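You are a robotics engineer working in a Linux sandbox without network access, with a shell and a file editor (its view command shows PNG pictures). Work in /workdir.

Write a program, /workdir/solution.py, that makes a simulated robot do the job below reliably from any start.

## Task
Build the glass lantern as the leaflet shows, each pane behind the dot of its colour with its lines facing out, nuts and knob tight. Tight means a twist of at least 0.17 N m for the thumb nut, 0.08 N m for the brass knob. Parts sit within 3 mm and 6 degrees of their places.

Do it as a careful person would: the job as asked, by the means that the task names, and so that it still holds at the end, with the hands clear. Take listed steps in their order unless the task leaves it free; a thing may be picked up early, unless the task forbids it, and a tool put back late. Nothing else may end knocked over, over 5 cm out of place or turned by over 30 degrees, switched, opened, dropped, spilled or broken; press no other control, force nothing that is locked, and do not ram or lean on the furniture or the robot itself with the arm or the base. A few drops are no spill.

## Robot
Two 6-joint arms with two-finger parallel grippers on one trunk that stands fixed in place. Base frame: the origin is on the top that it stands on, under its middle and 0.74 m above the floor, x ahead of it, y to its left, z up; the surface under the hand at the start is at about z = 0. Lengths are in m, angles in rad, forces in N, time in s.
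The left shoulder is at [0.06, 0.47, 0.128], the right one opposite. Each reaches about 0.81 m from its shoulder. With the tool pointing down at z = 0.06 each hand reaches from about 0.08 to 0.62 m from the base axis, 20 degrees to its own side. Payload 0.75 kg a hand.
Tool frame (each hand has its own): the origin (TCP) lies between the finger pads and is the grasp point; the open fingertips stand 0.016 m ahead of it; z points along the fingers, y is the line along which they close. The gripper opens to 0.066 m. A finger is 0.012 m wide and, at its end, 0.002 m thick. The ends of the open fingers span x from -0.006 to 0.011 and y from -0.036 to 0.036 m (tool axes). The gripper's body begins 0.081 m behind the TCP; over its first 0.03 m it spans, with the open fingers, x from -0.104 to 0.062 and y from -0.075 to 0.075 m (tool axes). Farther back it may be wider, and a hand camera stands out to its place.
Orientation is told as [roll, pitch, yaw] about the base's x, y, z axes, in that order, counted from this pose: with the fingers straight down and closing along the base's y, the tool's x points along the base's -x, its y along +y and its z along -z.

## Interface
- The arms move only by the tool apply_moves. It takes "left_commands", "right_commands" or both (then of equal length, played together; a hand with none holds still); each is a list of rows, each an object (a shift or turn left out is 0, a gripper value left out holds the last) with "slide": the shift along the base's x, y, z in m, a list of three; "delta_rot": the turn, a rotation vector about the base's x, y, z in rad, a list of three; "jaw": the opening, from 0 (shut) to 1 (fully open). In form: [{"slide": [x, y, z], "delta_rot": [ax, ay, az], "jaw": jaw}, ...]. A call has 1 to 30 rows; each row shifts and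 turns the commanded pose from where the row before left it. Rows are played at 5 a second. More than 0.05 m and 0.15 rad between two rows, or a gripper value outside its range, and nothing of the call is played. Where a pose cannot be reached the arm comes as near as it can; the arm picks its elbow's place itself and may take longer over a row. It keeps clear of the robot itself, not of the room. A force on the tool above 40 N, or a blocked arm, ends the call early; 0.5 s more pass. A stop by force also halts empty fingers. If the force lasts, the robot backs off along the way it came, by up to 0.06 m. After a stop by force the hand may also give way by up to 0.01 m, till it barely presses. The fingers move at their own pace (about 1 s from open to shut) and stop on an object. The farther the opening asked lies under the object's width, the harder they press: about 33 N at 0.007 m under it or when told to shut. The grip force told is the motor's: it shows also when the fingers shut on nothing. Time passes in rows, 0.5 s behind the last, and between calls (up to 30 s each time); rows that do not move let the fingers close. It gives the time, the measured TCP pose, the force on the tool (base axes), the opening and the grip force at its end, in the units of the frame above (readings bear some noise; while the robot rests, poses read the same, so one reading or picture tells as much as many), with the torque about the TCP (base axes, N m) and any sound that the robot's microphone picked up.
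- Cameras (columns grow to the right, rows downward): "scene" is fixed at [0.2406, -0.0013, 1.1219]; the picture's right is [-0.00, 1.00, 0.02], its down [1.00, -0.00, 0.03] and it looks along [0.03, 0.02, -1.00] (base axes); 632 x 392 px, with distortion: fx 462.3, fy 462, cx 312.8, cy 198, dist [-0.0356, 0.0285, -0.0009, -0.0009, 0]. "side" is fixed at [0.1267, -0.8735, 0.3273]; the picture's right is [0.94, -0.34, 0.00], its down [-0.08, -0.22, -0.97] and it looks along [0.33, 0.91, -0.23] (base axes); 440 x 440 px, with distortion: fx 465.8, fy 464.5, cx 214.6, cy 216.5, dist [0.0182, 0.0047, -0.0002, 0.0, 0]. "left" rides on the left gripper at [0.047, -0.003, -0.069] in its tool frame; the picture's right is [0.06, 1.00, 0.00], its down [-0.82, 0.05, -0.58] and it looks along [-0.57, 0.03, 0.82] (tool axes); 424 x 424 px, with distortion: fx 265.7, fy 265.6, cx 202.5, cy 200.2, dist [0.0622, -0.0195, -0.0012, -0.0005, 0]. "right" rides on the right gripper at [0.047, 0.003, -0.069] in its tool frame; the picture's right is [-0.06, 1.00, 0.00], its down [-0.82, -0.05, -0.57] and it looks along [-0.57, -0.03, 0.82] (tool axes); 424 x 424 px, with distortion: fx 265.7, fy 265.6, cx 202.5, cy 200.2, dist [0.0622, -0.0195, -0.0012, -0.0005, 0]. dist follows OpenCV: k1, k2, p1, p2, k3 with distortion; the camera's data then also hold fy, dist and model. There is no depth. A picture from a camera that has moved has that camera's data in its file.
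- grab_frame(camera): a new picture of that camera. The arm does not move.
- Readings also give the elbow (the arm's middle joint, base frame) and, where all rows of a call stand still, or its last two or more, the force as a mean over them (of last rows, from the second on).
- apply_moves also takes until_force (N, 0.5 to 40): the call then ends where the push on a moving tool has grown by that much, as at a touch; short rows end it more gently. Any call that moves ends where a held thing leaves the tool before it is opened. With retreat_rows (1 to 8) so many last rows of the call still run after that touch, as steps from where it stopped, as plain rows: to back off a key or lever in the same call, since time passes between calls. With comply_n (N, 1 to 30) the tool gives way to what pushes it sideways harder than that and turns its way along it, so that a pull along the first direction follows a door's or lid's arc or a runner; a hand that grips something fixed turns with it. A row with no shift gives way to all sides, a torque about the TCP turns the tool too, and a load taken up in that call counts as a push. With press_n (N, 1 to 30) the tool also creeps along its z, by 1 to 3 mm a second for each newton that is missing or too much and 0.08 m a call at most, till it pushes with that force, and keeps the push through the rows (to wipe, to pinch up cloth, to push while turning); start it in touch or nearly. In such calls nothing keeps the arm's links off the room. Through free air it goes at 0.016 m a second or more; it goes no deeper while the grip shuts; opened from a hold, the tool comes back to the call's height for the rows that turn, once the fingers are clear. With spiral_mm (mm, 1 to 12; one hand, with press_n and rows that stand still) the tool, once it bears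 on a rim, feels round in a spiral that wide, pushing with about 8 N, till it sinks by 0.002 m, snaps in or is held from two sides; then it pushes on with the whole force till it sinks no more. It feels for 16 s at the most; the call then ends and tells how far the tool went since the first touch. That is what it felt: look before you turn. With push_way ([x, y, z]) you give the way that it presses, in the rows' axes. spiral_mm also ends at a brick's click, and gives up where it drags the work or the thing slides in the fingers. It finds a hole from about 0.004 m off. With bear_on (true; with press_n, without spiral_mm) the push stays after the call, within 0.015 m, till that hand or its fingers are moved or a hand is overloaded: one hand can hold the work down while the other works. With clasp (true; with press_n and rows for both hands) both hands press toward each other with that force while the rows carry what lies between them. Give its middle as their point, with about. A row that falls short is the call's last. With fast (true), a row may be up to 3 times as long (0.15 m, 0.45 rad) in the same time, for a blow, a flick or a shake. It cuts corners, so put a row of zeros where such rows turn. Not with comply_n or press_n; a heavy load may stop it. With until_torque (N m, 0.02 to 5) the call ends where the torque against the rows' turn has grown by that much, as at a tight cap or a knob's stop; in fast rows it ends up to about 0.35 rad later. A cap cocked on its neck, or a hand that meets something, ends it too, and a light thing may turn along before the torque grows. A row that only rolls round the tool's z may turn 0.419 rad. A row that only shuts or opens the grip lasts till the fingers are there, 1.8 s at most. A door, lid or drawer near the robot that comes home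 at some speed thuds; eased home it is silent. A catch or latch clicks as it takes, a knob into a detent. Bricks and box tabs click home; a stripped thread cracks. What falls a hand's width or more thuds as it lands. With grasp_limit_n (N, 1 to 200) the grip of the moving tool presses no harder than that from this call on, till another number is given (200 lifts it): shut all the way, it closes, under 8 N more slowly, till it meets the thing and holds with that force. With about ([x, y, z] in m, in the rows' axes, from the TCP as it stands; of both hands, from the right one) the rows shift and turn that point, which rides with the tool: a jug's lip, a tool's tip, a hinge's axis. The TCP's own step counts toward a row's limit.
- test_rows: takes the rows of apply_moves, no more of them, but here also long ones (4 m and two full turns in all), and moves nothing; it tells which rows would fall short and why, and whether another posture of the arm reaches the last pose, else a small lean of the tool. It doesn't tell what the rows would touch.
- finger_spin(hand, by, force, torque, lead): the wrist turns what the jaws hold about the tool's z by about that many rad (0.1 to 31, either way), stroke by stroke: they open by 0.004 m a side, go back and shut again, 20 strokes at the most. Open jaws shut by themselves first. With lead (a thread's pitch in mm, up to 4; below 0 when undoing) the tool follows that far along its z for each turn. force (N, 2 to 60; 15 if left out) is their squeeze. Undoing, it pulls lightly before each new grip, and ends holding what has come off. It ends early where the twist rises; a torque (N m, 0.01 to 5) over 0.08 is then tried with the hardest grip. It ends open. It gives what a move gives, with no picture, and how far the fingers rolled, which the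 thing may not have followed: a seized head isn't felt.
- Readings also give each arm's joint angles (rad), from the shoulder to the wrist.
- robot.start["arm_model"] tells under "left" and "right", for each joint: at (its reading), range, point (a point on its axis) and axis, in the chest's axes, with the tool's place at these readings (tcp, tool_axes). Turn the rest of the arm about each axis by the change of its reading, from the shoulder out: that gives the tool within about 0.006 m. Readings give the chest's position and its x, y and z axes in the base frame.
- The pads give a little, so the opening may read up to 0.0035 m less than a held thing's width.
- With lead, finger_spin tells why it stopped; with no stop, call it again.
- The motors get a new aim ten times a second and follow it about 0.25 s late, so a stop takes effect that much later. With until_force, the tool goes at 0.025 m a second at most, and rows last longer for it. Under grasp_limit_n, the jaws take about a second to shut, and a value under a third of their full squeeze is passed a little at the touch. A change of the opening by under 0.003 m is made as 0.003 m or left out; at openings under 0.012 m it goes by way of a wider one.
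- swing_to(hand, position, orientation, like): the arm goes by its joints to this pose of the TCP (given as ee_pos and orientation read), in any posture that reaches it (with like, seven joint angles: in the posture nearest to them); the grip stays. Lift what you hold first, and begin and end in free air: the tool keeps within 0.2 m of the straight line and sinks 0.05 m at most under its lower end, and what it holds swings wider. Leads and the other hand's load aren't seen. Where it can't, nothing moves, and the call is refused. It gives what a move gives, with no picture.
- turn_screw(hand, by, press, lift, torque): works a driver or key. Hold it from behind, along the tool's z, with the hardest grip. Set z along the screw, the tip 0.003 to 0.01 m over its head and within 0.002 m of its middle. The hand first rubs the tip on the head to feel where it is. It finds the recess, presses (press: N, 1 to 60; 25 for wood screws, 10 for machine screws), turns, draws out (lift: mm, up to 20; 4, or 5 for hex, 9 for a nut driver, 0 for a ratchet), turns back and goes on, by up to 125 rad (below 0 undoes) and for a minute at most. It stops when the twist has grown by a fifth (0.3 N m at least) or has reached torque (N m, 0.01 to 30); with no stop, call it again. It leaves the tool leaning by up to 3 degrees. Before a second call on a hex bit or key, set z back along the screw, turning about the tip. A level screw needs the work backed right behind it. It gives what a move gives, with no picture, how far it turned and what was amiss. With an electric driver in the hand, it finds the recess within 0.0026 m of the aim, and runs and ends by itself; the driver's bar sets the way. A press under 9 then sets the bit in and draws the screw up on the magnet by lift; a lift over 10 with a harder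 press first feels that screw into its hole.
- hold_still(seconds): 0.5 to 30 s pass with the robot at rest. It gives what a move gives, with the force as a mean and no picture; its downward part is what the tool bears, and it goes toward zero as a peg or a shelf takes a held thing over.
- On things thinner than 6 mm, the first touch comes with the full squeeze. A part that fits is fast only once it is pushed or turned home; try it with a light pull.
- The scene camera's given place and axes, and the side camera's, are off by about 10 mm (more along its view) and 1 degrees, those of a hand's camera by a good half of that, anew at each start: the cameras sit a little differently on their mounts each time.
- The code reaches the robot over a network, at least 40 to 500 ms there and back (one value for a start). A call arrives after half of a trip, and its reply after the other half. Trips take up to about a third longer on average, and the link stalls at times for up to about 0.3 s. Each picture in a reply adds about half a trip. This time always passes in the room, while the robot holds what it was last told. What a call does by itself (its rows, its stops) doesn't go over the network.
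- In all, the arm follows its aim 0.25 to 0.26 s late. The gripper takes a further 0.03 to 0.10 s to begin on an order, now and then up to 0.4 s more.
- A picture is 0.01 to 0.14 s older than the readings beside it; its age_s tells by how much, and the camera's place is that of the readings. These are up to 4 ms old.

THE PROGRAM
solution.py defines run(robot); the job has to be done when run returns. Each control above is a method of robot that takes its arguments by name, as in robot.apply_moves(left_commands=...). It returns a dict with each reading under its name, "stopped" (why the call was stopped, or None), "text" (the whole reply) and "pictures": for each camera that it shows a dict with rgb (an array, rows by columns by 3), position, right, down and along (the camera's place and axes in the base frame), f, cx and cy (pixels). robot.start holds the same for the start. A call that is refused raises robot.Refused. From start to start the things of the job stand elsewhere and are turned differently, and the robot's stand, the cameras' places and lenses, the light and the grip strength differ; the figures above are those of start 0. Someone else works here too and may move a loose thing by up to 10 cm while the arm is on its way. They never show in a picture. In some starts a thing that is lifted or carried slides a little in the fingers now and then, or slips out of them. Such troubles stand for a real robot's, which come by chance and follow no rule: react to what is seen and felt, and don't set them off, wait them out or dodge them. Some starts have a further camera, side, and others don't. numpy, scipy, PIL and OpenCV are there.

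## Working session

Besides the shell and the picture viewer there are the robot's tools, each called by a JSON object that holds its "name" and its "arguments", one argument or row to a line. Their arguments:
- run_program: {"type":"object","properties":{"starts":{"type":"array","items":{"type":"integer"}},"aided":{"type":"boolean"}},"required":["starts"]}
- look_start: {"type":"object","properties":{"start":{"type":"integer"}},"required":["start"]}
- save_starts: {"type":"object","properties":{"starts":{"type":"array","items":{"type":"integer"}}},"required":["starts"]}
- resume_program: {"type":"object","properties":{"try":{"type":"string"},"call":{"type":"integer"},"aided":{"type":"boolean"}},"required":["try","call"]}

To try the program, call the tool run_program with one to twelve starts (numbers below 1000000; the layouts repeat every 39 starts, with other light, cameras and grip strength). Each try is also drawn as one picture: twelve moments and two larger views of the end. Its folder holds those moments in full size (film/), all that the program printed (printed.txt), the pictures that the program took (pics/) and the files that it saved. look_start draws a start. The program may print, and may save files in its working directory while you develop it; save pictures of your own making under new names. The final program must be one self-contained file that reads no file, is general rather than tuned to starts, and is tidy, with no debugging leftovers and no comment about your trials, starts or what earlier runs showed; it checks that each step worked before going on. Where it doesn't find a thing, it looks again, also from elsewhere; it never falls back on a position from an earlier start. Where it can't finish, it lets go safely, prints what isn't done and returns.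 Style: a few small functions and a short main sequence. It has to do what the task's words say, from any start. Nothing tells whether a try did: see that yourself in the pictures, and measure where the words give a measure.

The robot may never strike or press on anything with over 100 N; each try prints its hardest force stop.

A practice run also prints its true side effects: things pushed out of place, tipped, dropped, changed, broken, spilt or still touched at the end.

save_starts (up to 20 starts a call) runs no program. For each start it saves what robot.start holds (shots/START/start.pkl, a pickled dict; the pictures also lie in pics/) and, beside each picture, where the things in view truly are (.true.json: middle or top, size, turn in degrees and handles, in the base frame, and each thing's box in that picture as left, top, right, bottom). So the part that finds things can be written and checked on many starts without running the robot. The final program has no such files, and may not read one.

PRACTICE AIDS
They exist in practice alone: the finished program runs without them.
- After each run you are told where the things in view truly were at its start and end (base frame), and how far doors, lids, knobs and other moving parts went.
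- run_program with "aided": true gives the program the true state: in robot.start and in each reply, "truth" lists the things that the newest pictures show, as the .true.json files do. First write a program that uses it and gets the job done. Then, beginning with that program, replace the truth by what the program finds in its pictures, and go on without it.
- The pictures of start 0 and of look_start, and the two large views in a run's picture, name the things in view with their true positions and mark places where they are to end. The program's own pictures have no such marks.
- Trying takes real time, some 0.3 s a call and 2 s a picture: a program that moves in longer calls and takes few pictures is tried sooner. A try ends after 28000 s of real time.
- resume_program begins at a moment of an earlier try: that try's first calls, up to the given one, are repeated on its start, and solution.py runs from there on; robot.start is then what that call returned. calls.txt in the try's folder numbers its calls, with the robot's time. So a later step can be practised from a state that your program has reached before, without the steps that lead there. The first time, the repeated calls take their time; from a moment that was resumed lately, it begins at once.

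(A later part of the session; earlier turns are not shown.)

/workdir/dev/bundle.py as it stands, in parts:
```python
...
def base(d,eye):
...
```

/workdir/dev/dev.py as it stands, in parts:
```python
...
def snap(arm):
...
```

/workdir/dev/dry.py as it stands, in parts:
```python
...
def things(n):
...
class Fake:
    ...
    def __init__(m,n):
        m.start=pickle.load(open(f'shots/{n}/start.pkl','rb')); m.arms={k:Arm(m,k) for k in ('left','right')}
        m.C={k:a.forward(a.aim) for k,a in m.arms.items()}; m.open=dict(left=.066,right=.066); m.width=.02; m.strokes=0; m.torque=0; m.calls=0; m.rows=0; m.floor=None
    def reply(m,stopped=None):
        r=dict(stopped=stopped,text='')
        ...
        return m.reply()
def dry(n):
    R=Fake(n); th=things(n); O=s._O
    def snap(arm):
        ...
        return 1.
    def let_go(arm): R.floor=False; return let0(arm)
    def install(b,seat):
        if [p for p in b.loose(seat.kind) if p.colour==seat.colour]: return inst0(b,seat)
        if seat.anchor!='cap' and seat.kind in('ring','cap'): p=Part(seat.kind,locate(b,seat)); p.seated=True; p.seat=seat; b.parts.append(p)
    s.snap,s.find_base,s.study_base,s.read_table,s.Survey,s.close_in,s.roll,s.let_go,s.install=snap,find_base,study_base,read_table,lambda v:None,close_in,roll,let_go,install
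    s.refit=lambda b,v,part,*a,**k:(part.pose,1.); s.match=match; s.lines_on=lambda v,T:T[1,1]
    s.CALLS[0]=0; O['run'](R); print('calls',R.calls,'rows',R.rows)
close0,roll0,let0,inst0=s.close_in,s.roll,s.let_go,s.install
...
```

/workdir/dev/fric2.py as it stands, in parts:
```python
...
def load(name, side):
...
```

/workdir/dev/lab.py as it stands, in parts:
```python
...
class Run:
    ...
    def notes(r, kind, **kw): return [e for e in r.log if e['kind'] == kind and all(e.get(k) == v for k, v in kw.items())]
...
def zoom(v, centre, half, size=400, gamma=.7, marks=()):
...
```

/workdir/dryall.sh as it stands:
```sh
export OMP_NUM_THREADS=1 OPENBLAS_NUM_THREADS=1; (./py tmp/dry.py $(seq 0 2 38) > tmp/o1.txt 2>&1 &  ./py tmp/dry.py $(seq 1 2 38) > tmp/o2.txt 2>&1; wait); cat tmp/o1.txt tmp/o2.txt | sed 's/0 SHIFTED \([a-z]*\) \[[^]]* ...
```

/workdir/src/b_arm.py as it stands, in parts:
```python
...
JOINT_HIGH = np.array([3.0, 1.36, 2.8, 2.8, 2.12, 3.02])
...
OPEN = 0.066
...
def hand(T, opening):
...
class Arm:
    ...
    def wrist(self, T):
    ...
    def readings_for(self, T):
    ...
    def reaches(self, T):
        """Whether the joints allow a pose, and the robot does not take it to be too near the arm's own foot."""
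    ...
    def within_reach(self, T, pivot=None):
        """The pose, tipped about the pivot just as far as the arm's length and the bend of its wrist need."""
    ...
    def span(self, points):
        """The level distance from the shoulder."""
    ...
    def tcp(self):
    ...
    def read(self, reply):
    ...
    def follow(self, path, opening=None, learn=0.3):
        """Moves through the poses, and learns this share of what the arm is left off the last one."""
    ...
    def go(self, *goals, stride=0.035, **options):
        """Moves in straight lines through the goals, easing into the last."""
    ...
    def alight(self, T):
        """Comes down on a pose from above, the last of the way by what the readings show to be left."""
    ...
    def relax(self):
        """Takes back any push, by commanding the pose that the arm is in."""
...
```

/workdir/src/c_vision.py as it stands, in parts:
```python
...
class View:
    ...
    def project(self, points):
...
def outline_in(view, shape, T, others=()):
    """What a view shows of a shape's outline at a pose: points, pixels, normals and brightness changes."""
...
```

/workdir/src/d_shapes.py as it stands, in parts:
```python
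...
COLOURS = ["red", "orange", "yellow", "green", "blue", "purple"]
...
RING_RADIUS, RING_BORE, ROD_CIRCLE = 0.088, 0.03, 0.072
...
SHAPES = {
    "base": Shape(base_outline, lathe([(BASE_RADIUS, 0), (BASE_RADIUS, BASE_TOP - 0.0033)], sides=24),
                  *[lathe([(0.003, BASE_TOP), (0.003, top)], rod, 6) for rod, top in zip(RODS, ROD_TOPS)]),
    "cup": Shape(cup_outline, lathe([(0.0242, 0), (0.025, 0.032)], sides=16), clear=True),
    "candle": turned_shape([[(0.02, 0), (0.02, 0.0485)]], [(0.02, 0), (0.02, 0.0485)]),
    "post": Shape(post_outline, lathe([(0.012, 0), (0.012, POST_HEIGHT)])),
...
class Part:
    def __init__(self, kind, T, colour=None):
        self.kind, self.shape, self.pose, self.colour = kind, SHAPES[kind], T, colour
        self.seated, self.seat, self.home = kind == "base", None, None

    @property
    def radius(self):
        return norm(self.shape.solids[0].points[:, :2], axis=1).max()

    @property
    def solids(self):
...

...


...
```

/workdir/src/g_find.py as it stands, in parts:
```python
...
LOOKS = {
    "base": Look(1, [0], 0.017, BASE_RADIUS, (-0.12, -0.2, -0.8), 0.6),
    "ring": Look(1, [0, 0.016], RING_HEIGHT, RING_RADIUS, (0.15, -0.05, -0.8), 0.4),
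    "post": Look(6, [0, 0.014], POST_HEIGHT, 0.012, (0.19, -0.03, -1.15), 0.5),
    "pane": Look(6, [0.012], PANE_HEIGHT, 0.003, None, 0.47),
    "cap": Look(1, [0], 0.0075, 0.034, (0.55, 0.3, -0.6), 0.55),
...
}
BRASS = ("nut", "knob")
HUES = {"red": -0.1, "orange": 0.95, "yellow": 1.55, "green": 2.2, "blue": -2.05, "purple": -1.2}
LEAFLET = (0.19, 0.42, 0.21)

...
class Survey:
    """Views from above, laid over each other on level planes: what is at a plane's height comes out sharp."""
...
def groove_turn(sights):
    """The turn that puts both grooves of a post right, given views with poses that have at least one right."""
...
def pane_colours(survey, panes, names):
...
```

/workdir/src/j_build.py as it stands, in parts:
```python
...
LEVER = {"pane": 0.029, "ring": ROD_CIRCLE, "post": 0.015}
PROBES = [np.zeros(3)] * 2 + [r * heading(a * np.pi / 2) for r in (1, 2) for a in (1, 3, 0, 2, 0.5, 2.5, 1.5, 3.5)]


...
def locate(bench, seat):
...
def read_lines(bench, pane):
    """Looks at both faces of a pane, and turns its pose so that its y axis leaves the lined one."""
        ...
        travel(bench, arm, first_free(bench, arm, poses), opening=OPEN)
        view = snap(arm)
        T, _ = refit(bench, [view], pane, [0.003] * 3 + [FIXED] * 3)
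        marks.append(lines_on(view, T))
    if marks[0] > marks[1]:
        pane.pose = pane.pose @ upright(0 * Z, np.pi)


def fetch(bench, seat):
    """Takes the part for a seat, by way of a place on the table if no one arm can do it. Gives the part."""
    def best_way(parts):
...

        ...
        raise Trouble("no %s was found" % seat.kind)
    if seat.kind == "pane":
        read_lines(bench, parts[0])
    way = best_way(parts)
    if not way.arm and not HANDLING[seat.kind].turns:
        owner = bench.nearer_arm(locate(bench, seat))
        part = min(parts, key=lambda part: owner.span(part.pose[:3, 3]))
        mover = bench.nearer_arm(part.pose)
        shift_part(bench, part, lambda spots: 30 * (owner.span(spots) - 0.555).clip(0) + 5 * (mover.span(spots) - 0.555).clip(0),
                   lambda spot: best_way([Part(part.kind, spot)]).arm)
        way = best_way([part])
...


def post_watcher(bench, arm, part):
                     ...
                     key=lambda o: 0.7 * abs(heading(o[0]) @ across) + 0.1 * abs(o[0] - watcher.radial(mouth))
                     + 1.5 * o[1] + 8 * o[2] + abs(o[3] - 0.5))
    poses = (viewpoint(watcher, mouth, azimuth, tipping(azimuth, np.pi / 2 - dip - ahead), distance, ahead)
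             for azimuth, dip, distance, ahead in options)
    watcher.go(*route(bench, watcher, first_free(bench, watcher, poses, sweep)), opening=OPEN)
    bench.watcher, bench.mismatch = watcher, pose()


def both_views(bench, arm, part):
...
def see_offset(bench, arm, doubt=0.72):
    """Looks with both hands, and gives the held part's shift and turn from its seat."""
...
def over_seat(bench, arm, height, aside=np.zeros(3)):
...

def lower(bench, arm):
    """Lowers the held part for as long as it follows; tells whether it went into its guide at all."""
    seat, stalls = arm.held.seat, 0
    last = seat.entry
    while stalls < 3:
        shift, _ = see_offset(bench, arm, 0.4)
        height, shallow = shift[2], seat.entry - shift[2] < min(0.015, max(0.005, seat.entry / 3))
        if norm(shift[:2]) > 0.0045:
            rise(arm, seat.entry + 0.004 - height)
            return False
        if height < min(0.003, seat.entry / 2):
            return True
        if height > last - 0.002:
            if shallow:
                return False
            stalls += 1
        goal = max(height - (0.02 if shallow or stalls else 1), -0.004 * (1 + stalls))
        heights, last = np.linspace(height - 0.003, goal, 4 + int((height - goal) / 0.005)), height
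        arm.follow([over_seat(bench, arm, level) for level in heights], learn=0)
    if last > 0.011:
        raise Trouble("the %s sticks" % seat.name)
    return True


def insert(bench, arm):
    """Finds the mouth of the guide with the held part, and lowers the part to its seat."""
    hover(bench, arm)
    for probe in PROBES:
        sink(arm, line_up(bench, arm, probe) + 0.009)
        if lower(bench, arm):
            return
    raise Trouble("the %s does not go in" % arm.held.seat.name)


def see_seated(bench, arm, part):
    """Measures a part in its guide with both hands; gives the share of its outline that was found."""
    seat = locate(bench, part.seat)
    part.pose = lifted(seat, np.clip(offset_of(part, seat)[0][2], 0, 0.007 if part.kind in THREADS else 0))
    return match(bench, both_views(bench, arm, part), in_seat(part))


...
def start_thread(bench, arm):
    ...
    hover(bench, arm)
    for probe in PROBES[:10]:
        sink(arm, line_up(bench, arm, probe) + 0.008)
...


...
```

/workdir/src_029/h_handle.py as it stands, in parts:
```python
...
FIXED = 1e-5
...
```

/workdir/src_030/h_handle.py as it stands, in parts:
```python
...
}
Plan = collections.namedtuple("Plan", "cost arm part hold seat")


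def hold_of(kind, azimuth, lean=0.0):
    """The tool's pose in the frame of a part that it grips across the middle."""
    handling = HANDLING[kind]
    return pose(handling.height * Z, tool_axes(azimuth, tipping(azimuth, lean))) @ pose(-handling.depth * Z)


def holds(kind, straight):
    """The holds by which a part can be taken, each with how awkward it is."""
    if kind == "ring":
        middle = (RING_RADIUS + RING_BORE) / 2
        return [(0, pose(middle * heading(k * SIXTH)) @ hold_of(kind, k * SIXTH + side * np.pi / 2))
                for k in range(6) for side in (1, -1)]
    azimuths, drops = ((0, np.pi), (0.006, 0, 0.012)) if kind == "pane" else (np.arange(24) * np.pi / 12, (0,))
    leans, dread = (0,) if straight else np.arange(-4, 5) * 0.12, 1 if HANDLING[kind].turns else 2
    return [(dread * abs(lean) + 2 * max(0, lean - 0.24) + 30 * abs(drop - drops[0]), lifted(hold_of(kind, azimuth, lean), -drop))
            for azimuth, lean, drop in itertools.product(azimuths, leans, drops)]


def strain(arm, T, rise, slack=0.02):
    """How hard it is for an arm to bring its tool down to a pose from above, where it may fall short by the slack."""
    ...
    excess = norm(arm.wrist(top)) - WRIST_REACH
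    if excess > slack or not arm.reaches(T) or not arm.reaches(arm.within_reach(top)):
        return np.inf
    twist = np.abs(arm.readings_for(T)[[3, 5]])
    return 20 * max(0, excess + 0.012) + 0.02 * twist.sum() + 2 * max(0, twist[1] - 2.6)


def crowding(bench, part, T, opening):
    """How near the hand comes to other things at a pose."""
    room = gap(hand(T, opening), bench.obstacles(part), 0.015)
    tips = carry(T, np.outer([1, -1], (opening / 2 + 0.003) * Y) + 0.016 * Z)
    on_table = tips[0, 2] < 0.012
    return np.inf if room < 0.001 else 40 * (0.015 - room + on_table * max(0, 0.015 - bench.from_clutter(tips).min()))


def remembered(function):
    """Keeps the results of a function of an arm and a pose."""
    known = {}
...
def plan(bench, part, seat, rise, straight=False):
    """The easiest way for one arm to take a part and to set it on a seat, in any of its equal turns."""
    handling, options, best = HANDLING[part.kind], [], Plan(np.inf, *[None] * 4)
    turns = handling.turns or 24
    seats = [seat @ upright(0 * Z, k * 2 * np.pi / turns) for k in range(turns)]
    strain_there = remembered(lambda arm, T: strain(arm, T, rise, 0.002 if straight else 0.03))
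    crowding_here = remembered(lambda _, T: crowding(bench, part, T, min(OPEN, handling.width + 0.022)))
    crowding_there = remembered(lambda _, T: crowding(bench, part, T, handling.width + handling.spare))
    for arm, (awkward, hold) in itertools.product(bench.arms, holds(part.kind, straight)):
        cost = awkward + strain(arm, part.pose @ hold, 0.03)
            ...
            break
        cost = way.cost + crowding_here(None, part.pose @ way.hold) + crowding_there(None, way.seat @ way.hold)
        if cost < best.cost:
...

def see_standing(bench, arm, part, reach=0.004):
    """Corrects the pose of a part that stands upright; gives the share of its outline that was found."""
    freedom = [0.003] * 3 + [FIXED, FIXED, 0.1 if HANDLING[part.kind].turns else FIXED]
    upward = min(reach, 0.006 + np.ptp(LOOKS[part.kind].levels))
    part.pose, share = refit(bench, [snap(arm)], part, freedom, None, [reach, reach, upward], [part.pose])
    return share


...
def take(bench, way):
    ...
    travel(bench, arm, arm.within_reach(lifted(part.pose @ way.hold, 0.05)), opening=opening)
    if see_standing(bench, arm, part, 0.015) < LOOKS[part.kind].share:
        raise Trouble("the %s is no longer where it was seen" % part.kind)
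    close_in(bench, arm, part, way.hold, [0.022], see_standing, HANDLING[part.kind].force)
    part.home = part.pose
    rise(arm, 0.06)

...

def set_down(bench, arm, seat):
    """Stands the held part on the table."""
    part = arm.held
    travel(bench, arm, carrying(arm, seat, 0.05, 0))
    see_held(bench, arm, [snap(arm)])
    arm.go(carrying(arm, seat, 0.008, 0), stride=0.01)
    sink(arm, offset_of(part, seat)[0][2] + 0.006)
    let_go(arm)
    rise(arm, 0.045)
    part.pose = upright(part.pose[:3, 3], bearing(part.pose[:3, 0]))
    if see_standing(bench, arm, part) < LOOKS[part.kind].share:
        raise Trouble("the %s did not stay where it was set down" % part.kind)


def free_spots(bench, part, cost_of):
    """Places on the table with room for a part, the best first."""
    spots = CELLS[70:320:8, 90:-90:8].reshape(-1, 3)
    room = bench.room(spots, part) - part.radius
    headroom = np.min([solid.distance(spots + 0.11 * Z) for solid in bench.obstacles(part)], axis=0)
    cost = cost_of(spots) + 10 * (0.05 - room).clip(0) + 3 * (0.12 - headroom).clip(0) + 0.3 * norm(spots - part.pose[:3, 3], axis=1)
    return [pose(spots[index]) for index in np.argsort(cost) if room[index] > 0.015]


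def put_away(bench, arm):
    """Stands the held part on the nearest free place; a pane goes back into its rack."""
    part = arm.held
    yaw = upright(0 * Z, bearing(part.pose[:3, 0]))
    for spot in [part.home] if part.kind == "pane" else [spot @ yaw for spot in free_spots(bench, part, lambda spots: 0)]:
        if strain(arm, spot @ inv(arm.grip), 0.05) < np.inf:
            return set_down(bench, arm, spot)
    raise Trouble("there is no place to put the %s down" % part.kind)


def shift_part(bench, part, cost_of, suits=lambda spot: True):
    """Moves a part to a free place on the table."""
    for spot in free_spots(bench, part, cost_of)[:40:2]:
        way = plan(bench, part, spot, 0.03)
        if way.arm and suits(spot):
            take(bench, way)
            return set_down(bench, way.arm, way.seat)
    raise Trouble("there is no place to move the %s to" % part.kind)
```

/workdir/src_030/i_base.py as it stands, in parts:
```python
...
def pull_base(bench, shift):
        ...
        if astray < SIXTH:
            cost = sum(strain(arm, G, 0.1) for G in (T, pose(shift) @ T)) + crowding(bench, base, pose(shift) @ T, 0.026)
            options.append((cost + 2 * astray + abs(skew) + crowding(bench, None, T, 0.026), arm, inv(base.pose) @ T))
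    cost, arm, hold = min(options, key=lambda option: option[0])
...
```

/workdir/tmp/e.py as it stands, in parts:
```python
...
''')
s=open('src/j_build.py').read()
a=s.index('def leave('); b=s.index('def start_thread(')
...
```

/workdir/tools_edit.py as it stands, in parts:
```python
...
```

```bash
cd /workdir && cat > tmp/e1.py <<'EOF'
from tools_edit import sub
H='src/h_handle.py'
sub(H,'''Plan = collections.namedtuple("Plan", "cost arm part hold seat")


def hold_of(kind, azimuth, lean=0.0):
    """The tool's pose in the frame of a part that it grips across the middle."""
    handling = HANDLING[kind]
    return pose(handling.height * Z, tool_axes(azimuth, tipping(azimuth, lean))) @ pose(-handling.depth * Z)


def holds(kind, straight):
    """The holds by which a part can be taken, each with how awkward it is."""
    if kind == "ring":
        middle = (RING_RADIUS + RING_BORE) / 2
        return [(0, pose(middle * heading(k * SIXTH)) @ hold_of(kind, k * SIXTH + side * np.pi / 2))
                for k in range(6) for side in (1, -1)]
''','''Plan = collections.namedtuple("Plan", "cost arm part hold seat")
NO_PLAN = Plan(np.inf, None, None, None, None)


def hold_of(kind, azimuth, lean=0.0, depth=None):
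    """The tool's pose in the frame of a part that it grips across the middle."""
    handling = HANDLING[kind]
    return pose(handling.height * Z, tool_axes(azimuth, tipping(azimuth, lean))) @ pose(-(depth or handling.depth) * Z)


def holds(part, straight):
    """The holds by which a part can be taken, each with how awkward it is."""
    kind = part.kind
    if part.lying:
        return [(0, hold_of(kind, 0, SLANTS[kind] + 0.85, 0.011)), (0, hold_of(kind, np.pi, -SLANTS[kind] - 0.72, 0.011))]
    if kind == "ring":
        middle, clearance = (RING_RADIUS + RING_BORE) / 2, max(0, 0.0035 - part.pose[2, 3])
        return [(0, pose(middle * heading(k * SIXTH) + clearance * Z) @ hold_of(kind, k * SIXTH + side * np.pi / 2))
                for k in range(6) for side in (1, -1)]
''')
sub(H,'''def strain(arm, T, rise, slack=0.02):''','''def turns_on(seat, part, count):
    """A part's pose on a seat in so many turns. One that lay on its side is left slanting, to fall on its foot."""
    slant = SLANTS[part.kind] if part.lying else 0
    return [seat @ upright(0 * Z, k * 2 * np.pi / count) @ pose(part.radius * np.sin(slant) * Z, rot(Y * slant)) for k in range(count)]


def strain(arm, T, rise, slack=0.02):''')
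sub(H,'''    if excess > slack or not arm.reaches(T) or not arm.reaches(arm.within_reach(top)):
        return np.inf
    twist = np.abs(arm.readings_for(T)[[3, 5]])
    return 20 * max(0, excess + 0.012) + 0.02 * twist.sum() + 2 * max(0, twist[1] - 2.6)


def crowding(bench, part, T, opening):
    """How near the hand comes to other things at a pose."""
    room = gap(hand(T, opening), bench.obstacles(part), 0.015)
    tips = carry(T, np.outer([1, -1], (opening / 2 + 0.003) * Y) + 0.016 * Z)
    on_table = tips[0, 2] < 0.012
    return np.inf if room < 0.001 else 40 * (0.015 - room + on_table * max(0, 0.015 - bench.from_clutter(tips).min()))
''','''    if excess > slack or not arm.reaches(T) or not arm.reaches(arm.within_reach(top)):
        return np.inf
    twist, bend = np.abs(arm.readings_for(T)[[3, 5]]), arm.readings_for(top)[4]
    if bend > JOINT_HIGH[4]:
        return np.inf
    return 20 * max(0, excess + 0.012) + 0.02 * twist.sum() + 2 * max(0, twist[1] - 2.6) + 2 * max(0, bend - 1.95)


def crowding(bench, arm, part, T, opening):
    """How near the hand comes to other things at a pose, and on its way down to it."""
    column = [hand(arm.within_reach(lifted(T, height)), opening) for height in (0, 0.05, 0.1, 0.15)]
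    room = gap(sum(column, []), bench.obstacles(part), 0.015)
    points = np.vstack([solid.points for solid in column[0]])
    clutter = bench.from_clutter(points[points[:, 2] < 0.025]).min() if points[:, 2].min() < 0.012 else 1
    return np.inf if room < 0.001 else 40 * (0.015 - room + max(0, 0.015 - clutter))
''')
sub(H,'''    handling, options, best = HANDLING[part.kind], [], Plan(np.inf, *[None] * 4)
    turns = handling.turns or 24
    seats = [seat @ upright(0 * Z, k * 2 * np.pi / turns) for k in range(turns)]
''','''    handling, options, best = HANDLING[part.kind], [], NO_PLAN
    seats = turns_on(seat, part, handling.turns or 24)
''')
sub(H,'''remembered(lambda _, T: crowding(bench, part, T, min(OPEN''','''remembered(lambda arm, T: crowding(bench, arm, part, T, min(OPEN''')
sub(H,'''remembered(lambda _, T: crowding(bench, part, T, handling.width''','''remembered(lambda arm, T: crowding(bench, arm, part, T, handling.width''')
sub(H,'holds(part.kind, straight)):','holds(part, straight)):')
sub(H,'crowding_here(None, part.pose @ way.hold) + crowding_there(None, way.seat @ way.hold)','crowding_here(way.arm, part.pose @ way.hold) + crowding_there(way.arm, way.seat @ way.hold)')
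sub(H,'''def see_standing(bench, arm, part, reach=0.004):
    """Corrects the pose of a part that stands upright; gives the share of its outline that was found."""
    freedom = [0.003] * 3 + [FIXED, FIXED, 0.1 if HANDLING[part.kind].turns else FIXED]
    upward = min(reach, 0.006 + np.ptp(LOOKS[part.kind].levels))
    part.pose, share = refit(bench, [snap(arm)], part, freedom, None, [reach, reach, upward], [part.pose])
    return share
''','''def see_loose(bench, arm, part, reach=0.004, view=None):
    """Corrects the pose of a part at rest; gives the share of its outline that was found."""
    freedom = [0.003] * 3 + [FIXED, FIXED, 0.1 if HANDLING[part.kind].turns or part.lying else FIXED]
    reach = [reach, reach, min(reach, 0.006 + np.ptp(LOOKS[part.kind].levels))]
    part.pose, share = refit(bench, [view or snap(arm)], part, freedom, pose(part.pose[:3, 3]), reach, [part.pose])
    return share


def is_as_known(view, part):
    """Whether a post's grooves still lie as they were seen, and a pane still has its colour."""
    if part.kind == "post":
        return not groove_turn([(view, part.pose)])
    return part.kind != "pane" or pane_colours(Survey([view]), [part], COLOURS) == [part.colour]
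''')
sub(H,'''    if see_standing(bench, arm, part, 0.015) < LOOKS[part.kind].share:
        raise Trouble("the %s is no longer where it was seen" % part.kind)
    close_in(bench, arm, part, way.hold, [0.022], see_standing, HANDLING[part.kind].force)
    part.home = part.pose
''','''    view = snap(arm)
    if see_loose(bench, arm, part, 0.015, view) < 0.75 * LOOKS[part.kind].share or not is_as_known(view, part):
        raise Trouble("the %s is no longer as it was seen" % part.kind)
    close_in(bench, arm, part, way.hold, [0.022], see_loose, HANDLING[part.kind].force)
    part.refuges = refuges(bench, part, part.pose)
''')
s=open(H).read()
s=s[:s.index('def set_down(')]+'''def set_down(bench, arm, seat):
    """Stands the held part on the table, or in its holder."""
    part = arm.held
    travel(bench, arm, carrying(arm, seat, 0.05, 0))
    see_held(bench, arm, [snap(arm)])
    arm.go(carrying(arm, seat, 0.008, 0), stride=0.01)
    sink(arm, (part.pose - seat)[2, 3] + 0.006)
    let_go(arm)
    rise(arm, 0.045)
    part.pose, part.lying = upright(part.pose[:3, 3], bearing(part.pose[:3, 0])), False
    if see_loose(bench, arm, part, 0.012) < 0.75 * LOOKS[part.kind].share:
        raise Trouble("the %s did not stay where it was set down" % part.kind)


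def free_spots(bench, part, cost_of=lambda spots: 0):
    """Some places on the table with room for a part, apart from each other and the best first."""
    spots, chosen = CELLS[70:320:8, 90:-90:8].reshape(-1, 3), []
    room = bench.room(spots, part) - part.radius
    headroom = np.min([solid.distance(spots + 0.11 * Z) for solid in bench.obstacles(part)], axis=0)
    cost = cost_of(spots) + 10 * (0.05 - room).clip(0) + 3 * (0.12 - headroom).clip(0) + 0.3 * norm(spots - part.pose[:3, 3], axis=1)
    for index in np.argsort(cost):
        if room[index] > 0.015 and all(norm(spots[index] - spot) > 0.035 for spot in chosen):
            chosen.append(spots[index])
    return [pose(spot) for spot in chosen[:16]]


def refuges(bench, part, home):
    """The places where a part in hand may be left, each given once: where it stood, if no peg is there, then free ones."""
    if part.kind in ("pane", "ring") or home[2, 3] < 0.006 and not part.lying:
        yield home
    if part.kind != "pane":
        yield from free_spots(bench, part)


def put_away(bench, arm):
    """Stands the held part where the hand has room for it."""
    part, handling = arm.held, HANDLING[arm.held.kind]

    def cost_of(seat):
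        T = seat @ inv(arm.grip)
        return strain(arm, T, 0.05) + crowding(bench, arm, part, T, handling.width + handling.spare)

    for spot in part.refuges:
        seat = min(turns_on(spot, part, 1 if part.kind == "pane" else 12), key=cost_of)
        if cost_of(seat) < (3 if part.kind == "pane" else 0.8):
            return set_down(bench, arm, seat)
    raise Trouble("there is no place to put the %s down" % part.kind)


def shift_part(bench, part, cost_of=lambda spots: 0, onward=lambda spot: 0):
    """Moves a part to a free place on the table, weighing what the place costs and what the way on from there would."""
    best = NO_PLAN
    for rank, spot in enumerate(free_spots(bench, part, cost_of)):
        way = plan(bench, part, spot, 0.03)
        cost = way.cost + 0.05 * rank
        if cost < best.cost and cost + onward(spot) < best.cost:
            best = way._replace(cost=cost + onward(spot))
        if best.cost < 0.8 + 0.2 * rank:
            break
    if not best.arm:
        raise Trouble("there is no place to move the %s to" % part.kind)
    take(bench, best)
    set_down(bench, best.arm, best.seat)
'''
s=s.replace('''        cost = way.cost + 0.05 * rank
        if cost < best.cost and cost + onward(spot) < best.cost:
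            best = way._replace(cost=cost + onward(spot))
''','''        if way.cost < best.cost:
            best = min(best, way._replace(cost=way.cost + 0.05 * rank + onward(spot)), key=lambda way: way.cost)
''')
open(H,'w').write(s)
D='src/d_shapes.py'
sub(D,'''        self.seated, self.seat, self.home = kind == "base", None, None
''','''        self.seated, self.lying = kind == "base", T[2, 2] < 0.3
        self.seat, self.refuges, self.watched_from = None, (), []
''')
sub(D,'''
    @property
    def lying(self):
        return self.pose[2, 2] < 0.3
''','')
G='src/g_find.py'
sub(G,'''BRASS = ("nut", "knob")
''','''BRASS = ("nut", "knob")
SLANTS = {"nut": 0.6, "knob": 0.25}
''')
B='src/i_base.py'
sub(B,'crowding(bench, base, pose','crowding(bench, arm, base, pose')
sub(B,'crowding(bench, None, T','crowding(bench, arm, None, T')
J='src/j_build.py'
sub(J,'''PROBES = [np.zeros(3)] * 2 + [r * heading(a * np.pi / 2) for r in (1, 2) for a in (1, 3, 0, 2, 0.5, 2.5, 1.5, 3.5)]
''','''PROBES = [[0 * X, 0 * X]] + [[0 * X] + [r * heading(a * np.pi / 2) for a in (1, 3, 0, 2, 0.5, 2.5, 1.5, 3.5)] for r in (1, 2)]
''')
sub(J,'''    if seat.kind == "pane":
        read_lines(bench, parts[0])
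''','''    if seat.kind == "pane":
        read_lines(bench, parts[0])
    for part in parts:
        if part.lying:
            shift_part(bench, part)
''')
sub(J,'lambda spot: best_way([Part(part.kind, spot)]).arm)','lambda spot: best_way([Part(part.kind, spot)]).cost)')
sub(J,'''                     + 1.5 * o[1] + 8 * o[2] + abs(o[3] - 0.5))
''','''                     + 1.5 * o[1] + 8 * o[2] + abs(o[3] - 0.5) + 2 * sum(max(0, 0.7 - abs(wrap(o[0] - a))) for a in part.watched_from))
''')
sub(J,'''    bench.watcher, bench.mismatch = watcher, pose()
''','''    bench.watcher, bench.mismatch = watcher, pose()
    part.watched_from = [bearing(-watcher.tcp[:3, 0])]
''')
s=open(J).read()
a,b=s.index('def lower('),s.index('def see_seated(')
s=s[:a]+'''def lower(bench, arm):
    """Lowers the held part for as long as it follows; tells whether it got to its seat."""
    def slide(start, end):
        levels = np.linspace(start, end, 4 + int(abs(end - start) / 0.005))
        arm.follow([over_seat(bench, arm, level) for level in levels], learn=0)

    seat, stalls = arm.held.seat, 0
    last = seat.entry
    while True:
        shift, _ = see_offset(bench, arm, 0.4)
        height, shallow = shift[2], seat.entry - shift[2] < min(0.015, max(0.005, seat.entry / 3))
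        if norm(shift[:2]) > 0.0045:
            rise(arm, seat.entry + 0.004 - height)
            return False
        if height < min(0.003 + 0.0003 * stalls, seat.entry / 2):
            return True
        if height > last - 0.002:
            if shallow:
                return False
            stalls += 1
        if stalls > 3:
            slide(height, seat.entry + 0.01)
            raise Trouble("the %s sticks" % seat.name)
        slide(height - 0.003, max(height - (0.02 if shallow or stalls else 1), -0.004 * (1 + min(stalls, 2))))
        last = height


def centre(bench, arm):
    """Sets a part that has play on its seat down again, till it stands in the middle."""
    for _ in range(0 if HANDLING[arm.held.kind].turns else 3):
        if norm(offset_of(arm.held, locate(bench, arm.held.seat))[0][:2]) > 0.0014:
            arm.alight(over_seat(bench, arm, -0.0005))
            see_offset(bench, arm, 0.4)


def insert(bench, arm):
    """Finds the mouth of the guide with the held part, and lowers the part to its seat."""
    for probes in PROBES:
        hover(bench, arm)
        for probe in probes:
            sink(arm, line_up(bench, arm, probe) + 0.009)
            if lower(bench, arm):
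                return centre(bench, arm)
    raise Trouble("the %s does not go in" % arm.held.seat.name)


'''+s[b:]
s=s.replace('for probe in PROBES[:10]:','for probe in PROBES[0] + PROBES[1]:')
open(J,'w').write(s)
EOF
./py tmp/e1.py && ./build.sh dev/hooks.py dev/dev.py && grep -n "see_standing\|\.home" src/*.py dev/*.py | head; cat py; ls -la tmp/dry.py
```

```text
2201 solution.py
dev/y1.py:31:    v = snap(way.arm); see_base(bench, v); see_standing(bench, v, part)
dev/y1lib.py:29:    v = snap(way.arm); see_base(bench, v); see_standing(bench, v, part)
dev/y4.py:26:    v = snap(arm); seat = locate(v); see_standing(bench, v, part, .006); print('   now at', (offset_of(part, locate(None))[0] * 1e3).round(1), 'tcp', (carry(inv(locate(None)), arm.tcp[:3, 3]) * 1e3).round(1))
dev/y4.py:48:    v = snap(arm); locate(v); see_standing(bench, v, part); print('RESULT', part.kind, (offset_of(part, locate(None))[0] * 1e3).round(1))
dev/y4.py:81:    v = snap(way.arm); locate(v); see_standing(bench, v, cap); print('RESULT cap', (offset_of(cap, locate(None))[0] * 1e3).round(1))
#!/bin/bash
cd /workdir; rm -f tmp/m1.png; PYTHONPATH=$PYTHONPATH:/workdir python3 "$@"
-rw-r--r-- 1 agent agent 15 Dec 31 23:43 tmp/dry.py
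```

```bash
cd /workdir && cat > tmp/a.py <<'EOF'
from dev.lab import *
r=Run('030_start101')
L=r.notes('lines')
ims=[];labs=[]
for e in [L[4],L[7],L[10]]:
    v=Vw(r,e['view']); T=e['T']
    ims.append(zoom(v,carry(T,.012*Z),70,450,marks=[outline_in(v,SHAPES['pane'],T)[1]])); labs.append(str(e['call']))
montage(ims,'tmp/m1.png',3,labels=labs)
EOF
./py tmp/a.py; grep -l "held/set_down pane" runs/*/printed.txt | head; cat shots/0/pics/000_scene.true.json | python3 -c "
import json,sys
for t in json.load(sys.stdin)['things']:
    if 'rack' in t['name'] or 'tray' in t['name'] or 'pane' in t['name']: print(t)" | cut -c1-300 | head -4
```

```text
runs/026_start66/printed.txt
runs/026_start80/printed.txt
runs/027_start48/printed.txt
runs/027_start56/printed.txt
runs/027_start66/printed.txt
runs/028_start75/printed.txt
runs/028_start76/printed.txt
runs/030_start107/printed.txt
{'name': 'red pane', 'centre': [0.263, -0.309, 0.062], 'size': [0.058, 0.006, 0.1], 'yaw': -167.0, 'tilt': 0, 'foot_top_z': [0.012, 0.112], 'box': [160, 182, 180, 209]}
{'name': 'orange pane', 'centre': [0.235, -0.192, 0.062], 'size': [0.058, 0.006, 0.1], 'yaw': -167.0, 'tilt': 0, 'foot_top_z': [0.012, 0.112], 'box': [213, 168, 229, 195]}
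{'name': 'yellow pane', 'centre': [0.281, -0.386, 0.062], 'size': [0.058, 0.006, 0.1], 'yaw': -167.0, 'tilt': 0, 'foot_top_z': [0.012, 0.112], 'box': [125, 191, 148, 218]}
{'name': 'green pane', 'centre': [0.244, -0.231, 0.062], 'size': [0.058, 0.006, 0.1], 'yaw': -167.0, 'tilt': 0, 'foot_top_z': [0.012, 0.112], 'box': [196, 173, 213, 200]}
```

View /workdir/tmp/m1.png

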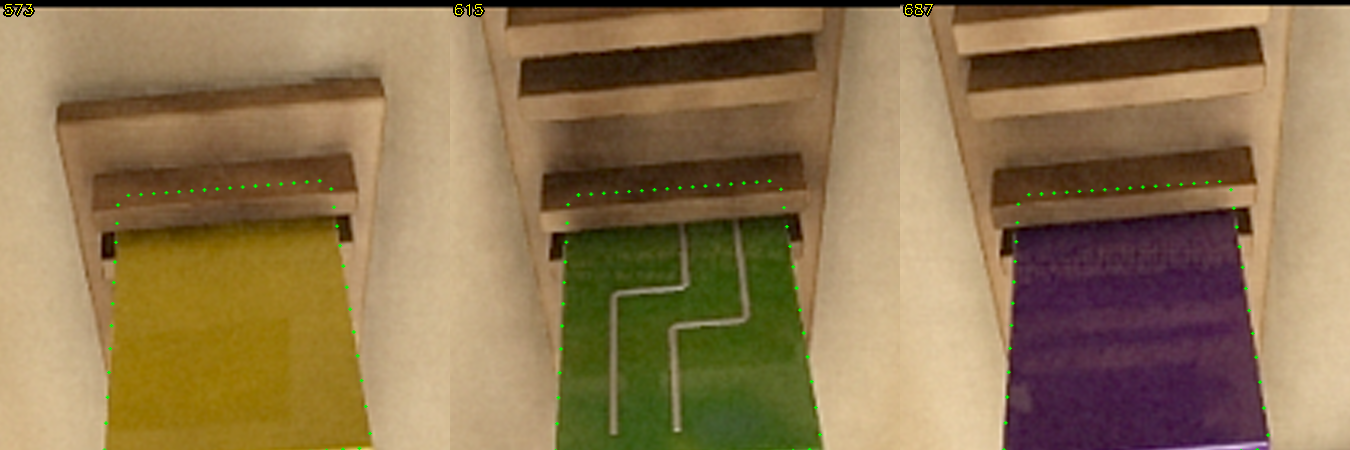

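```bash
cd /workdir && for f in 026_start66 026_start80 027_start48 027_start56 027_start66 028_start75 028_start76 030_start107; do echo "== $f"; grep -A3 "held/set_down pane" runs/$f/printed.txt | cut -c1-110 | head -9; done
```

```text
== 026_start66
  567 fit held/set_down pane 0.71 n45 -0.9 0.5 0.8 0.2 0.5 -0.1
  572 fit standing/set_down pane 0.62 n64 -0.1 0.4 0.5 -0.0 -0.0 -1.3
573 END                                                                                                       
== 026_start80
  726 fit held/set_down pane 0.75 n10 -7.8 -1.7 -1.9 -1.1 3.3 -0.1
  731 fit standing/set_down pane 0.37 n46 0.1 -4.2 -2.5 0.0 -0.0 0.8
Trouble: the pane did not stay where it was set down
731 RECOVER
== 027_start48
  995 fit held/set_down pane 0.97 n[37] 1.2 -1.0 -0.3 -0.6 -0.8 -0.0
  1000 fit standing/set_down pane 0.08 n[52] -0.9 -1.2 0.0 0.0 -0.0 -0.1
Trouble: the pane did not stay where it was set down
1000 RECOVER
== 027_start56
  606 fit held/set_down pane 0.49 n[54] 2.2 -1.2 -7.3 -1.4 0.2 -0.1
  611 fit standing/set_down pane 0.73 n[74] 0.8 -0.2 0.5 0.0 0.0 -0.6
612 END                                                                                                       
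== 027_start66
  1367 fit held/set_down pane 0.83 n[37] -0.0 -0.4 -0.1 -0.3 -0.0 0.0
  1372 fit standing/set_down pane 0.30 n[81] 2.4 0.9 -0.2 0.0 -0.0 1.0
Trouble: the pane did not stay where it was set down
1372 RECOVER
== 028_start75
  1192 fit held/set_down pane 0.98 n[43] -0.2 -0.6 1.0 -0.2 0.1 -0.1
  1197 fit standing/set_down pane 0.06 n[71] -0.0 -0.0 0.1 0.0 0.0 -0.6
Trouble: the pane did not stay where it was set down
1197 RECOVER
== 028_start76
  704 fit held/set_down pane 0.65 n[36] -0.0 -0.7 0.1 -0.3 -0.0 0.1
  709 fit standing/set_down pane 0.32 n[96] -2.9 -2.7 -5.0 0.0 0.0 4.4
Trouble: the pane did not stay where it was set down
709 RECOVER
== 030_start107
  910 fit held/set_down pane 0.85 n[30] 1.6 0.1 -1.2 -0.2 -0.5 -0.1
  915 fit standing/set_down pane 0.74 n[53] -0.4 -1.4 0.4 0.0 -0.0 2.2
  982 LANTERN 0.5 0.6 -0.2 0.0 0.0 0.3 1s
982 STOCK complete 10s ring(527,377,11) cap(382,-374,3) nut(229,368,13) nut(230,307,12) nut(384,166,-1) knob(4
```

```bash
cd /workdir && cat > tmp/e1.py <<'EOF'
from tools_edit import sub
H='src/h_handle.py'
sub(H,'''def set_down(bench, arm, seat):
    """Stands the held part on the table, or in its holder."""
    part = arm.held
    travel(bench, arm, carrying(arm, seat, 0.05, 0))
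    see_held(bench, arm, [snap(arm)])
    arm.go(carrying(arm, seat, 0.008, 0), stride=0.01)
    sink(arm, (part.pose - seat)[2, 3] + 0.006)
    let_go(arm)
''','''def feel_down(arm, seat):
    """Lowers the held part in steps for as long as it follows; tells whether it got down to the seat's level."""
    heights = [np.inf, (arm.held.pose - seat)[2, 3]]
    while -0.004 < heights[-1] < heights[-2] - 0.004:
        sink(arm, 0.008)
        heights.append((arm.held.pose - seat)[2, 3])
    arm.relax()
    return heights[-1] < 0.006


def set_down(bench, arm, seat):
    """Stands the held part on the table, or in its holder, whose slot it feels for."""
    part = arm.held
    travel(bench, arm, carrying(arm, seat, 0.05, 0))
    for aside in (0, 1, -1, 2, -2, 0, 3, -3, 4, -4):
        see_held(bench, arm, [snap(arm)])
        above = (0.036, 0.026) if part.kind == "pane" else (0.02, 0.008)
        arm.go(*[carrying(arm, seat @ pose(0.001 * aside * Y), height, 0) for height in above], stride=0.005)
        if feel_down(arm, seat):
            break
    else:
        raise Trouble("the %s does not come down" % part.kind)
    let_go(arm)
''')
EOF
./py tmp/e1.py; cat > tmp/a.py <<'EOF'
from dev.lab import *
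r=Run('030_start101')
L=r.notes('lines')
ims=[];labs=[]
for e in [L[4],L[5],L[7],L[6]]:
    v=Vw(r,e['view']); T=e['T']
    sgn=np.sign(carry(inv(T),v.pose[:3,3])[1])
    M=[v.project(carry(T,np.array([[x,sgn*y,z] for x in np.linspace(-.034,.034,12)]))) for y,z in [(.004,.016),(.010,.016),(.010,0)]]
    ims.append(zoom(v,carry(T,.012*Z),55,400,marks=M)); labs.append(str(e['call']))
montage(ims,'tmp/m1.png',4,labels=labs)
EOF
./py tmp/a.py
```

```text
(no output)
```

View /workdir/tmp/m1.png

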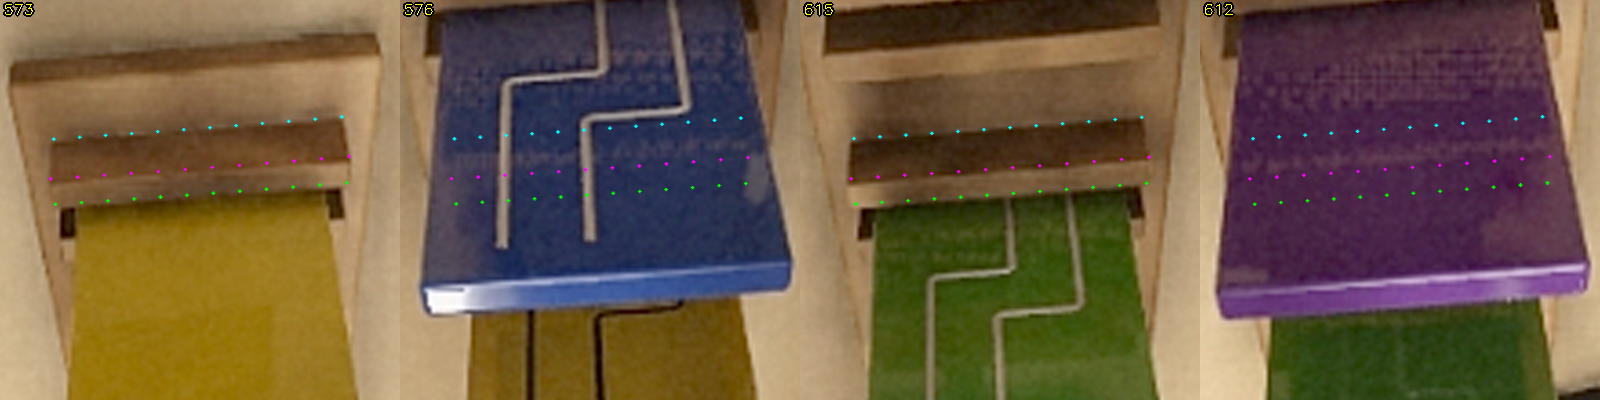

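```bash
cd /workdir && cat tmp/dry.py; cat > tmp/e1.py <<'EOF'
from tools_edit import sub
D='dev/dry.py'
sub(D,"s.lines_on=lambda v,T:T[1,1]","s.lines_on=lambda v,T:T[1,1]; s.is_as_known=lambda *a:True")
sub(D,"def dry(n):\n    R=Fake(n); th=things(n); O=s._O","def dry(n):\n    stress,n=divmod(n,100); R=Fake(n); th=things(n); O=s._O; srng=np.random.default_rng(n+100*stress)")
sub(D,'''        if [p for p in b.loose(seat.kind) if p.colour==seat.colour]: return inst0(b,seat)
''','''        P=[p for p in b.loose(seat.kind) if p.colour==seat.colour]
        if P and stress and not b.builder.held and seat.name not in R.done:
            R.done.append(seat.name); p=P[0]
            if seat.kind in('nut','knob','cap','candle','cup') and (seat.kind!='nut' or len(P)==1):
                for _ in range(99):
                    q=p.pose[:3,3]*[1,1,0]+heading(srng.uniform(0,7))*srng.uniform(.02,.1)
                    if b.room(q[None],p)[0]>p.radius+.02 and b.nearer_arm(pose(q)).span(q)<.62:
                        T=pose(q)
                        if seat.kind in BRASS and srng.random()<.6: T=upright(q,srng.uniform(0,7))@pose(0.012*Z,rot(Y*np.pi/2))@pose(-0.6*LOOKS[p.kind].top*Z)
                        b.parts[b.parts.index(p)]=Part(p.kind,T); print('  0 moved',p.kind,T[:3,3],T[2,2]); break
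            if srng.random()<.3:
                print('  0 put away'); s.fetch(b,seat); s.hover(b,b.builder); s.free_hands(b); s.put_away(b,b.builder)
        if P: return inst0(b,seat)
''')
sub(D,"m.floor=None\n","m.floor=None; m.done=[]\n")
sub(D,"    def let_go(arm): R.floor=False; return let0(arm)","    def let_go(arm): R.floor=False; return let0(arm)\n    s.feel_down=lambda arm,seat:s.sink(arm,(arm.held.pose-seat)[2,3]) or True")
EOF
./py tmp/e1.py; sed -i 's/\$(seq 0 2 38)/$(seq ${1:-}00 2 ${1:-}38)/; s/\$(seq 1 2 38)/$(seq ${1:-}01 2 ${1:-}38)/' dryall.sh; ./build.sh dev/hooks.py dev/dev.py; time bash dryall.sh
```

```text
import dev.dry
2216 solution.py
0 19s nut calls 922;2 25s nut nut calls 962;4 22s cup knob calls 968;6 20s cup candle knob nut nut calls 1031;8 19s nut calls 940;10 20s nut calls 929;12 20s nut knob calls 952;14 24s candle nut nut calls 971;16 23s cup nut knob calls 964;18 22s cup nut knob calls 974;20 18s knob nut calls 962;22 19s nut calls 914;24 18s nut calls 920;26 23s candle nut knob calls 960;28 19s cup nut calls 941;30 19s cup nut calls 959;32 23s nut knob calls 946;34 20s cup nut calls 971;38 22s nut knob calls 960;1 24s nut nut calls 940;3 22s nut nut calls 936;5 19s candle nut calls 940;7 17s nut calls 826;9 20s candle nut calls 978;11 19s nut knob calls 939;13 19s knob nut nut calls 971;15 22s nut nut knob calls 953;17 19s nut nut calls 937;19 22s nut knob calls 939;21 25s nut nut knob calls 955;23 21s nut nut knob calls 950;25 25s candle nut nut knob calls 1014;27 16s nut calls 936;29 20s cup nut calls 963;31 19s nut calls 918;33 28s cup nut nut knob calls 997;35 18s nut calls 923;37 20s nut knob calls 927;
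36 15s Trouble: no arm can bring the pane to its place Trouble: no arm can bring the pane to its place Trouble: no arm can bring the pane to its place Trouble: no arm can bring the pane to its place Trouble: no arm can bring the pane to its place Trouble: no arm can bring the pane to its place Not done: blue pane, purple pane, top ring, thumb nut 1, thumb nut 2, thumb nut 3, cap, knob calls 964
real	6m49.461s
user	13m17.906s
sys	0m3.400s
```

```bash
cd /workdir && cat > tmp/a.py <<'EOF'
import sys; sys.argv=sys.argv[:1]
import dev.dry as d
from dev.lab import *
p0=s.plan
def plan(b,part,seat,rise,straight=False):
    w=p0(b,part,seat,rise,straight)
    if not w.arm and part.kind=='pane':
        print('base',b.base.pose[:2,3],'seat',seat[:3,3],bearing(seat[:3,1]),'part',part.pose[:3,3],bearing(part.pose[:3,1]))
        for arm in b.arms:
            for aw,h in holds(part,straight)[::3]:
                a,bb=part.pose@h,seat@h; top=lifted(bb,rise)
                c=[strain(arm,a,.03),strain(arm,bb,rise,.03)]
                if c[0]<9: print(arm.side,'%.2f'%h[2,0],np.round(c,2),round(crowding(b,arm,part,a,.028),2),round(crowding(b,arm,part,bb,.018),2),arm.readings_for(bb).round(2),arm.readings_for(top).round(2),round(norm(arm.wrist(top)),3))
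        sys.exit()
    return w
s.plan=plan
d.dry(36)
EOF
./py tmp/a.py | grep -v "^ *0 " | tail -22
```

```text
missing {}
base [ 0.252 -0.004] seat [0.2832 0.05   0.0246] 1.0471975511965976 part [ 0.151 -0.27   0.012] 1.1868238913561435
right 0.46 [0.03 0.95] 0.0 inf [1.   1.03 0.54 0.48 1.6  1.53] [1.   1.12 0.   0.53 1.99 1.75] 0.625
right 0.35 [0.03  inf] 0.0 inf [1.04 1.03 0.51 0.36 1.61 1.58] [1.04 1.11 0.   0.4  2.01 1.74] 0.629
right 0.24 [0.03  inf] 0.0 0.44 [1.08 1.03 0.47 0.24 1.62 1.62] [1.08 1.1  0.   0.27 2.02 1.73] 0.632
right 0.12 [0.03  inf] 0.0 0.43 [1.12 1.04 0.44 0.12 1.65 1.66] [1.12 1.09 0.   0.13 2.04 1.71] 0.635
right 0.00 [0.03  inf] 0.0 0.33 [1.17 1.06 0.4  0.   1.68 1.69] [1.17 1.09 0.   0.   2.05 1.69] 0.638
right -0.12 [0.04  inf] 0.0 0.43 [ 1.21  1.09  0.35 -0.12  1.72  1.71] [ 1.21  1.09  0.   -0.13  2.06  1.67] 0.64
right -0.24 [0.04  inf] 0.0 0.45 [ 1.25  1.13  0.29 -0.24  1.77  1.73] [ 1.25  1.1   0.   -0.27  2.07  1.65] 0.642
right -0.35 [0.05  inf] 0.0 inf [ 1.29  1.18  0.22 -0.36  1.82  1.73] [ 1.29  1.12  0.   -0.4   2.08  1.62] 0.643
right -0.46 [0.05  inf] 0.0 inf [ 1.32  1.25  0.11 -0.49  1.89  1.72] [ 1.32  1.13  0.   -0.53  2.08  1.6 ] 0.644
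right 0.46 [0.03  inf] 0.0 inf [ 1.32  1.25  0.11 -0.49  1.89 -1.42] [ 1.32  1.13  0.   -0.53  2.08 -1.54] 0.644
right 0.35 [0.03  inf] 0.0 inf [ 1.29  1.18  0.22 -0.36  1.82 -1.41] [ 1.29  1.12  0.   -0.4   2.08 -1.52] 0.643
right 0.24 [0.03  inf] 0.0 0.45 [ 1.25  1.13  0.29 -0.24  1.77 -1.41] [ 1.25  1.1   0.   -0.27  2.07 -1.5 ] 0.642
right 0.12 [0.03  inf] 0.0 0.43 [ 1.21  1.09  0.35 -0.12  1.72 -1.43] [ 1.21  1.09  0.   -0.13  2.06 -1.47] 0.64
right 0.00 [0.03  inf] 0.0 0.33 [ 1.17  1.06  0.4   0.    1.68 -1.45] [ 1.17  1.09  0.    0.    2.05 -1.45] 0.638
right -0.12 [0.04  inf] 0.0 0.43 [ 1.12  1.04  0.44  0.12  1.65 -1.48] [ 1.12  1.09  0.    0.13  2.04 -1.43] 0.635
right -0.24 [0.04  inf] 0.0 0.44 [ 1.08  1.03  0.47  0.24  1.62 -1.52] [ 1.08  1.1   0.    0.27  2.02 -1.42] 0.632
right -0.35 [0.05  inf] 0.0 inf [ 1.04  1.03  0.51  0.36  1.61 -1.56] [ 1.04  1.11  0.    0.4   2.01 -1.4 ] 0.629
right -0.46 [0.05 0.95] 0.0 inf [ 1.    1.03  0.54  0.48  1.6  -1.61] [ 1.    1.12  0.    0.53  1.99 -1.39] 0.625
```

```bash
cd /workdir && grep LANE tmp/dry36.txt; grep LANE runs/028_start75/printed.txt; grep "plan pane" runs/028_start75/printed.txt; for n in $(seq 0 38); do grep LANE tmp/dry$n.txt | tail -1 | awk -v n=$n '{if ($(NF-4)>0.012) print n, $0}'; done; grep -h "plan pane" tmp/dry*.txt | awk '{print $7}' | sort -n | tail -22 | tr '\n' ' '
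```

```text
0 LANE [0.3  0.05] [0.276 0.023] [ 0.252 -0.004] over 0.108 -> 0.039 room 0.004
0 LANE [ 0.252 -0.004] [ 0.252 -0.004] [ 0.252 -0.004] over 0.039 -> 0.039 room 0.004
102 LANE [0.304 0.05 ] [0.242 0.032] [0.18  0.014] over 0.110 -> 0.034 room 0.005
288 LANE [0.304 0.05 ] [0.242 0.032] [0.18  0.014] over 0.109 -> 0.034 room 0.005
304 LANE [0.232 0.013] [0.206 0.014] [0.18  0.014] over 0.048 -> 0.034 room 0.004
321 LANE [0.185 0.006] [0.183 0.006] [0.18  0.006] over 0.027 -> 0.026 room -0.004
  705 plan pane blue right cost 1.30 lean -0.12 q5 -1.80 -> -1.06  (0.1s)
4 0 LANE [0.196 0.014] [0.196 0.014] [0.196 0.014] over 0.038 -> 0.038 room 0.005
27 0 LANE [0.196 0.004] [0.196 0.004] [0.196 0.004] over 0.028 -> 0.028 room 0.005
34 0 LANE [ 0.196 -0.004] [ 0.196 -0.004] [ 0.196 -0.004] over 0.020 -> 0.020 room 0.005
36 0 LANE [ 0.252 -0.004] [ 0.252 -0.004] [ 0.252 -0.004] over 0.039 -> 0.039 room 0.004
38 0 LANE [ 0.252 -0.028] [ 0.252 -0.028] [ 0.252 -0.028] over 0.017 -> 0.017 room 0.005
1.02 1.03 1.03 1.04 1.04 1.05 1.07 1.07 1.07 1.08 1.08 1.11 1.14 1.18 1.22 1.23 1.27 1.30 1.34 1.37 1.39 1.39 
```

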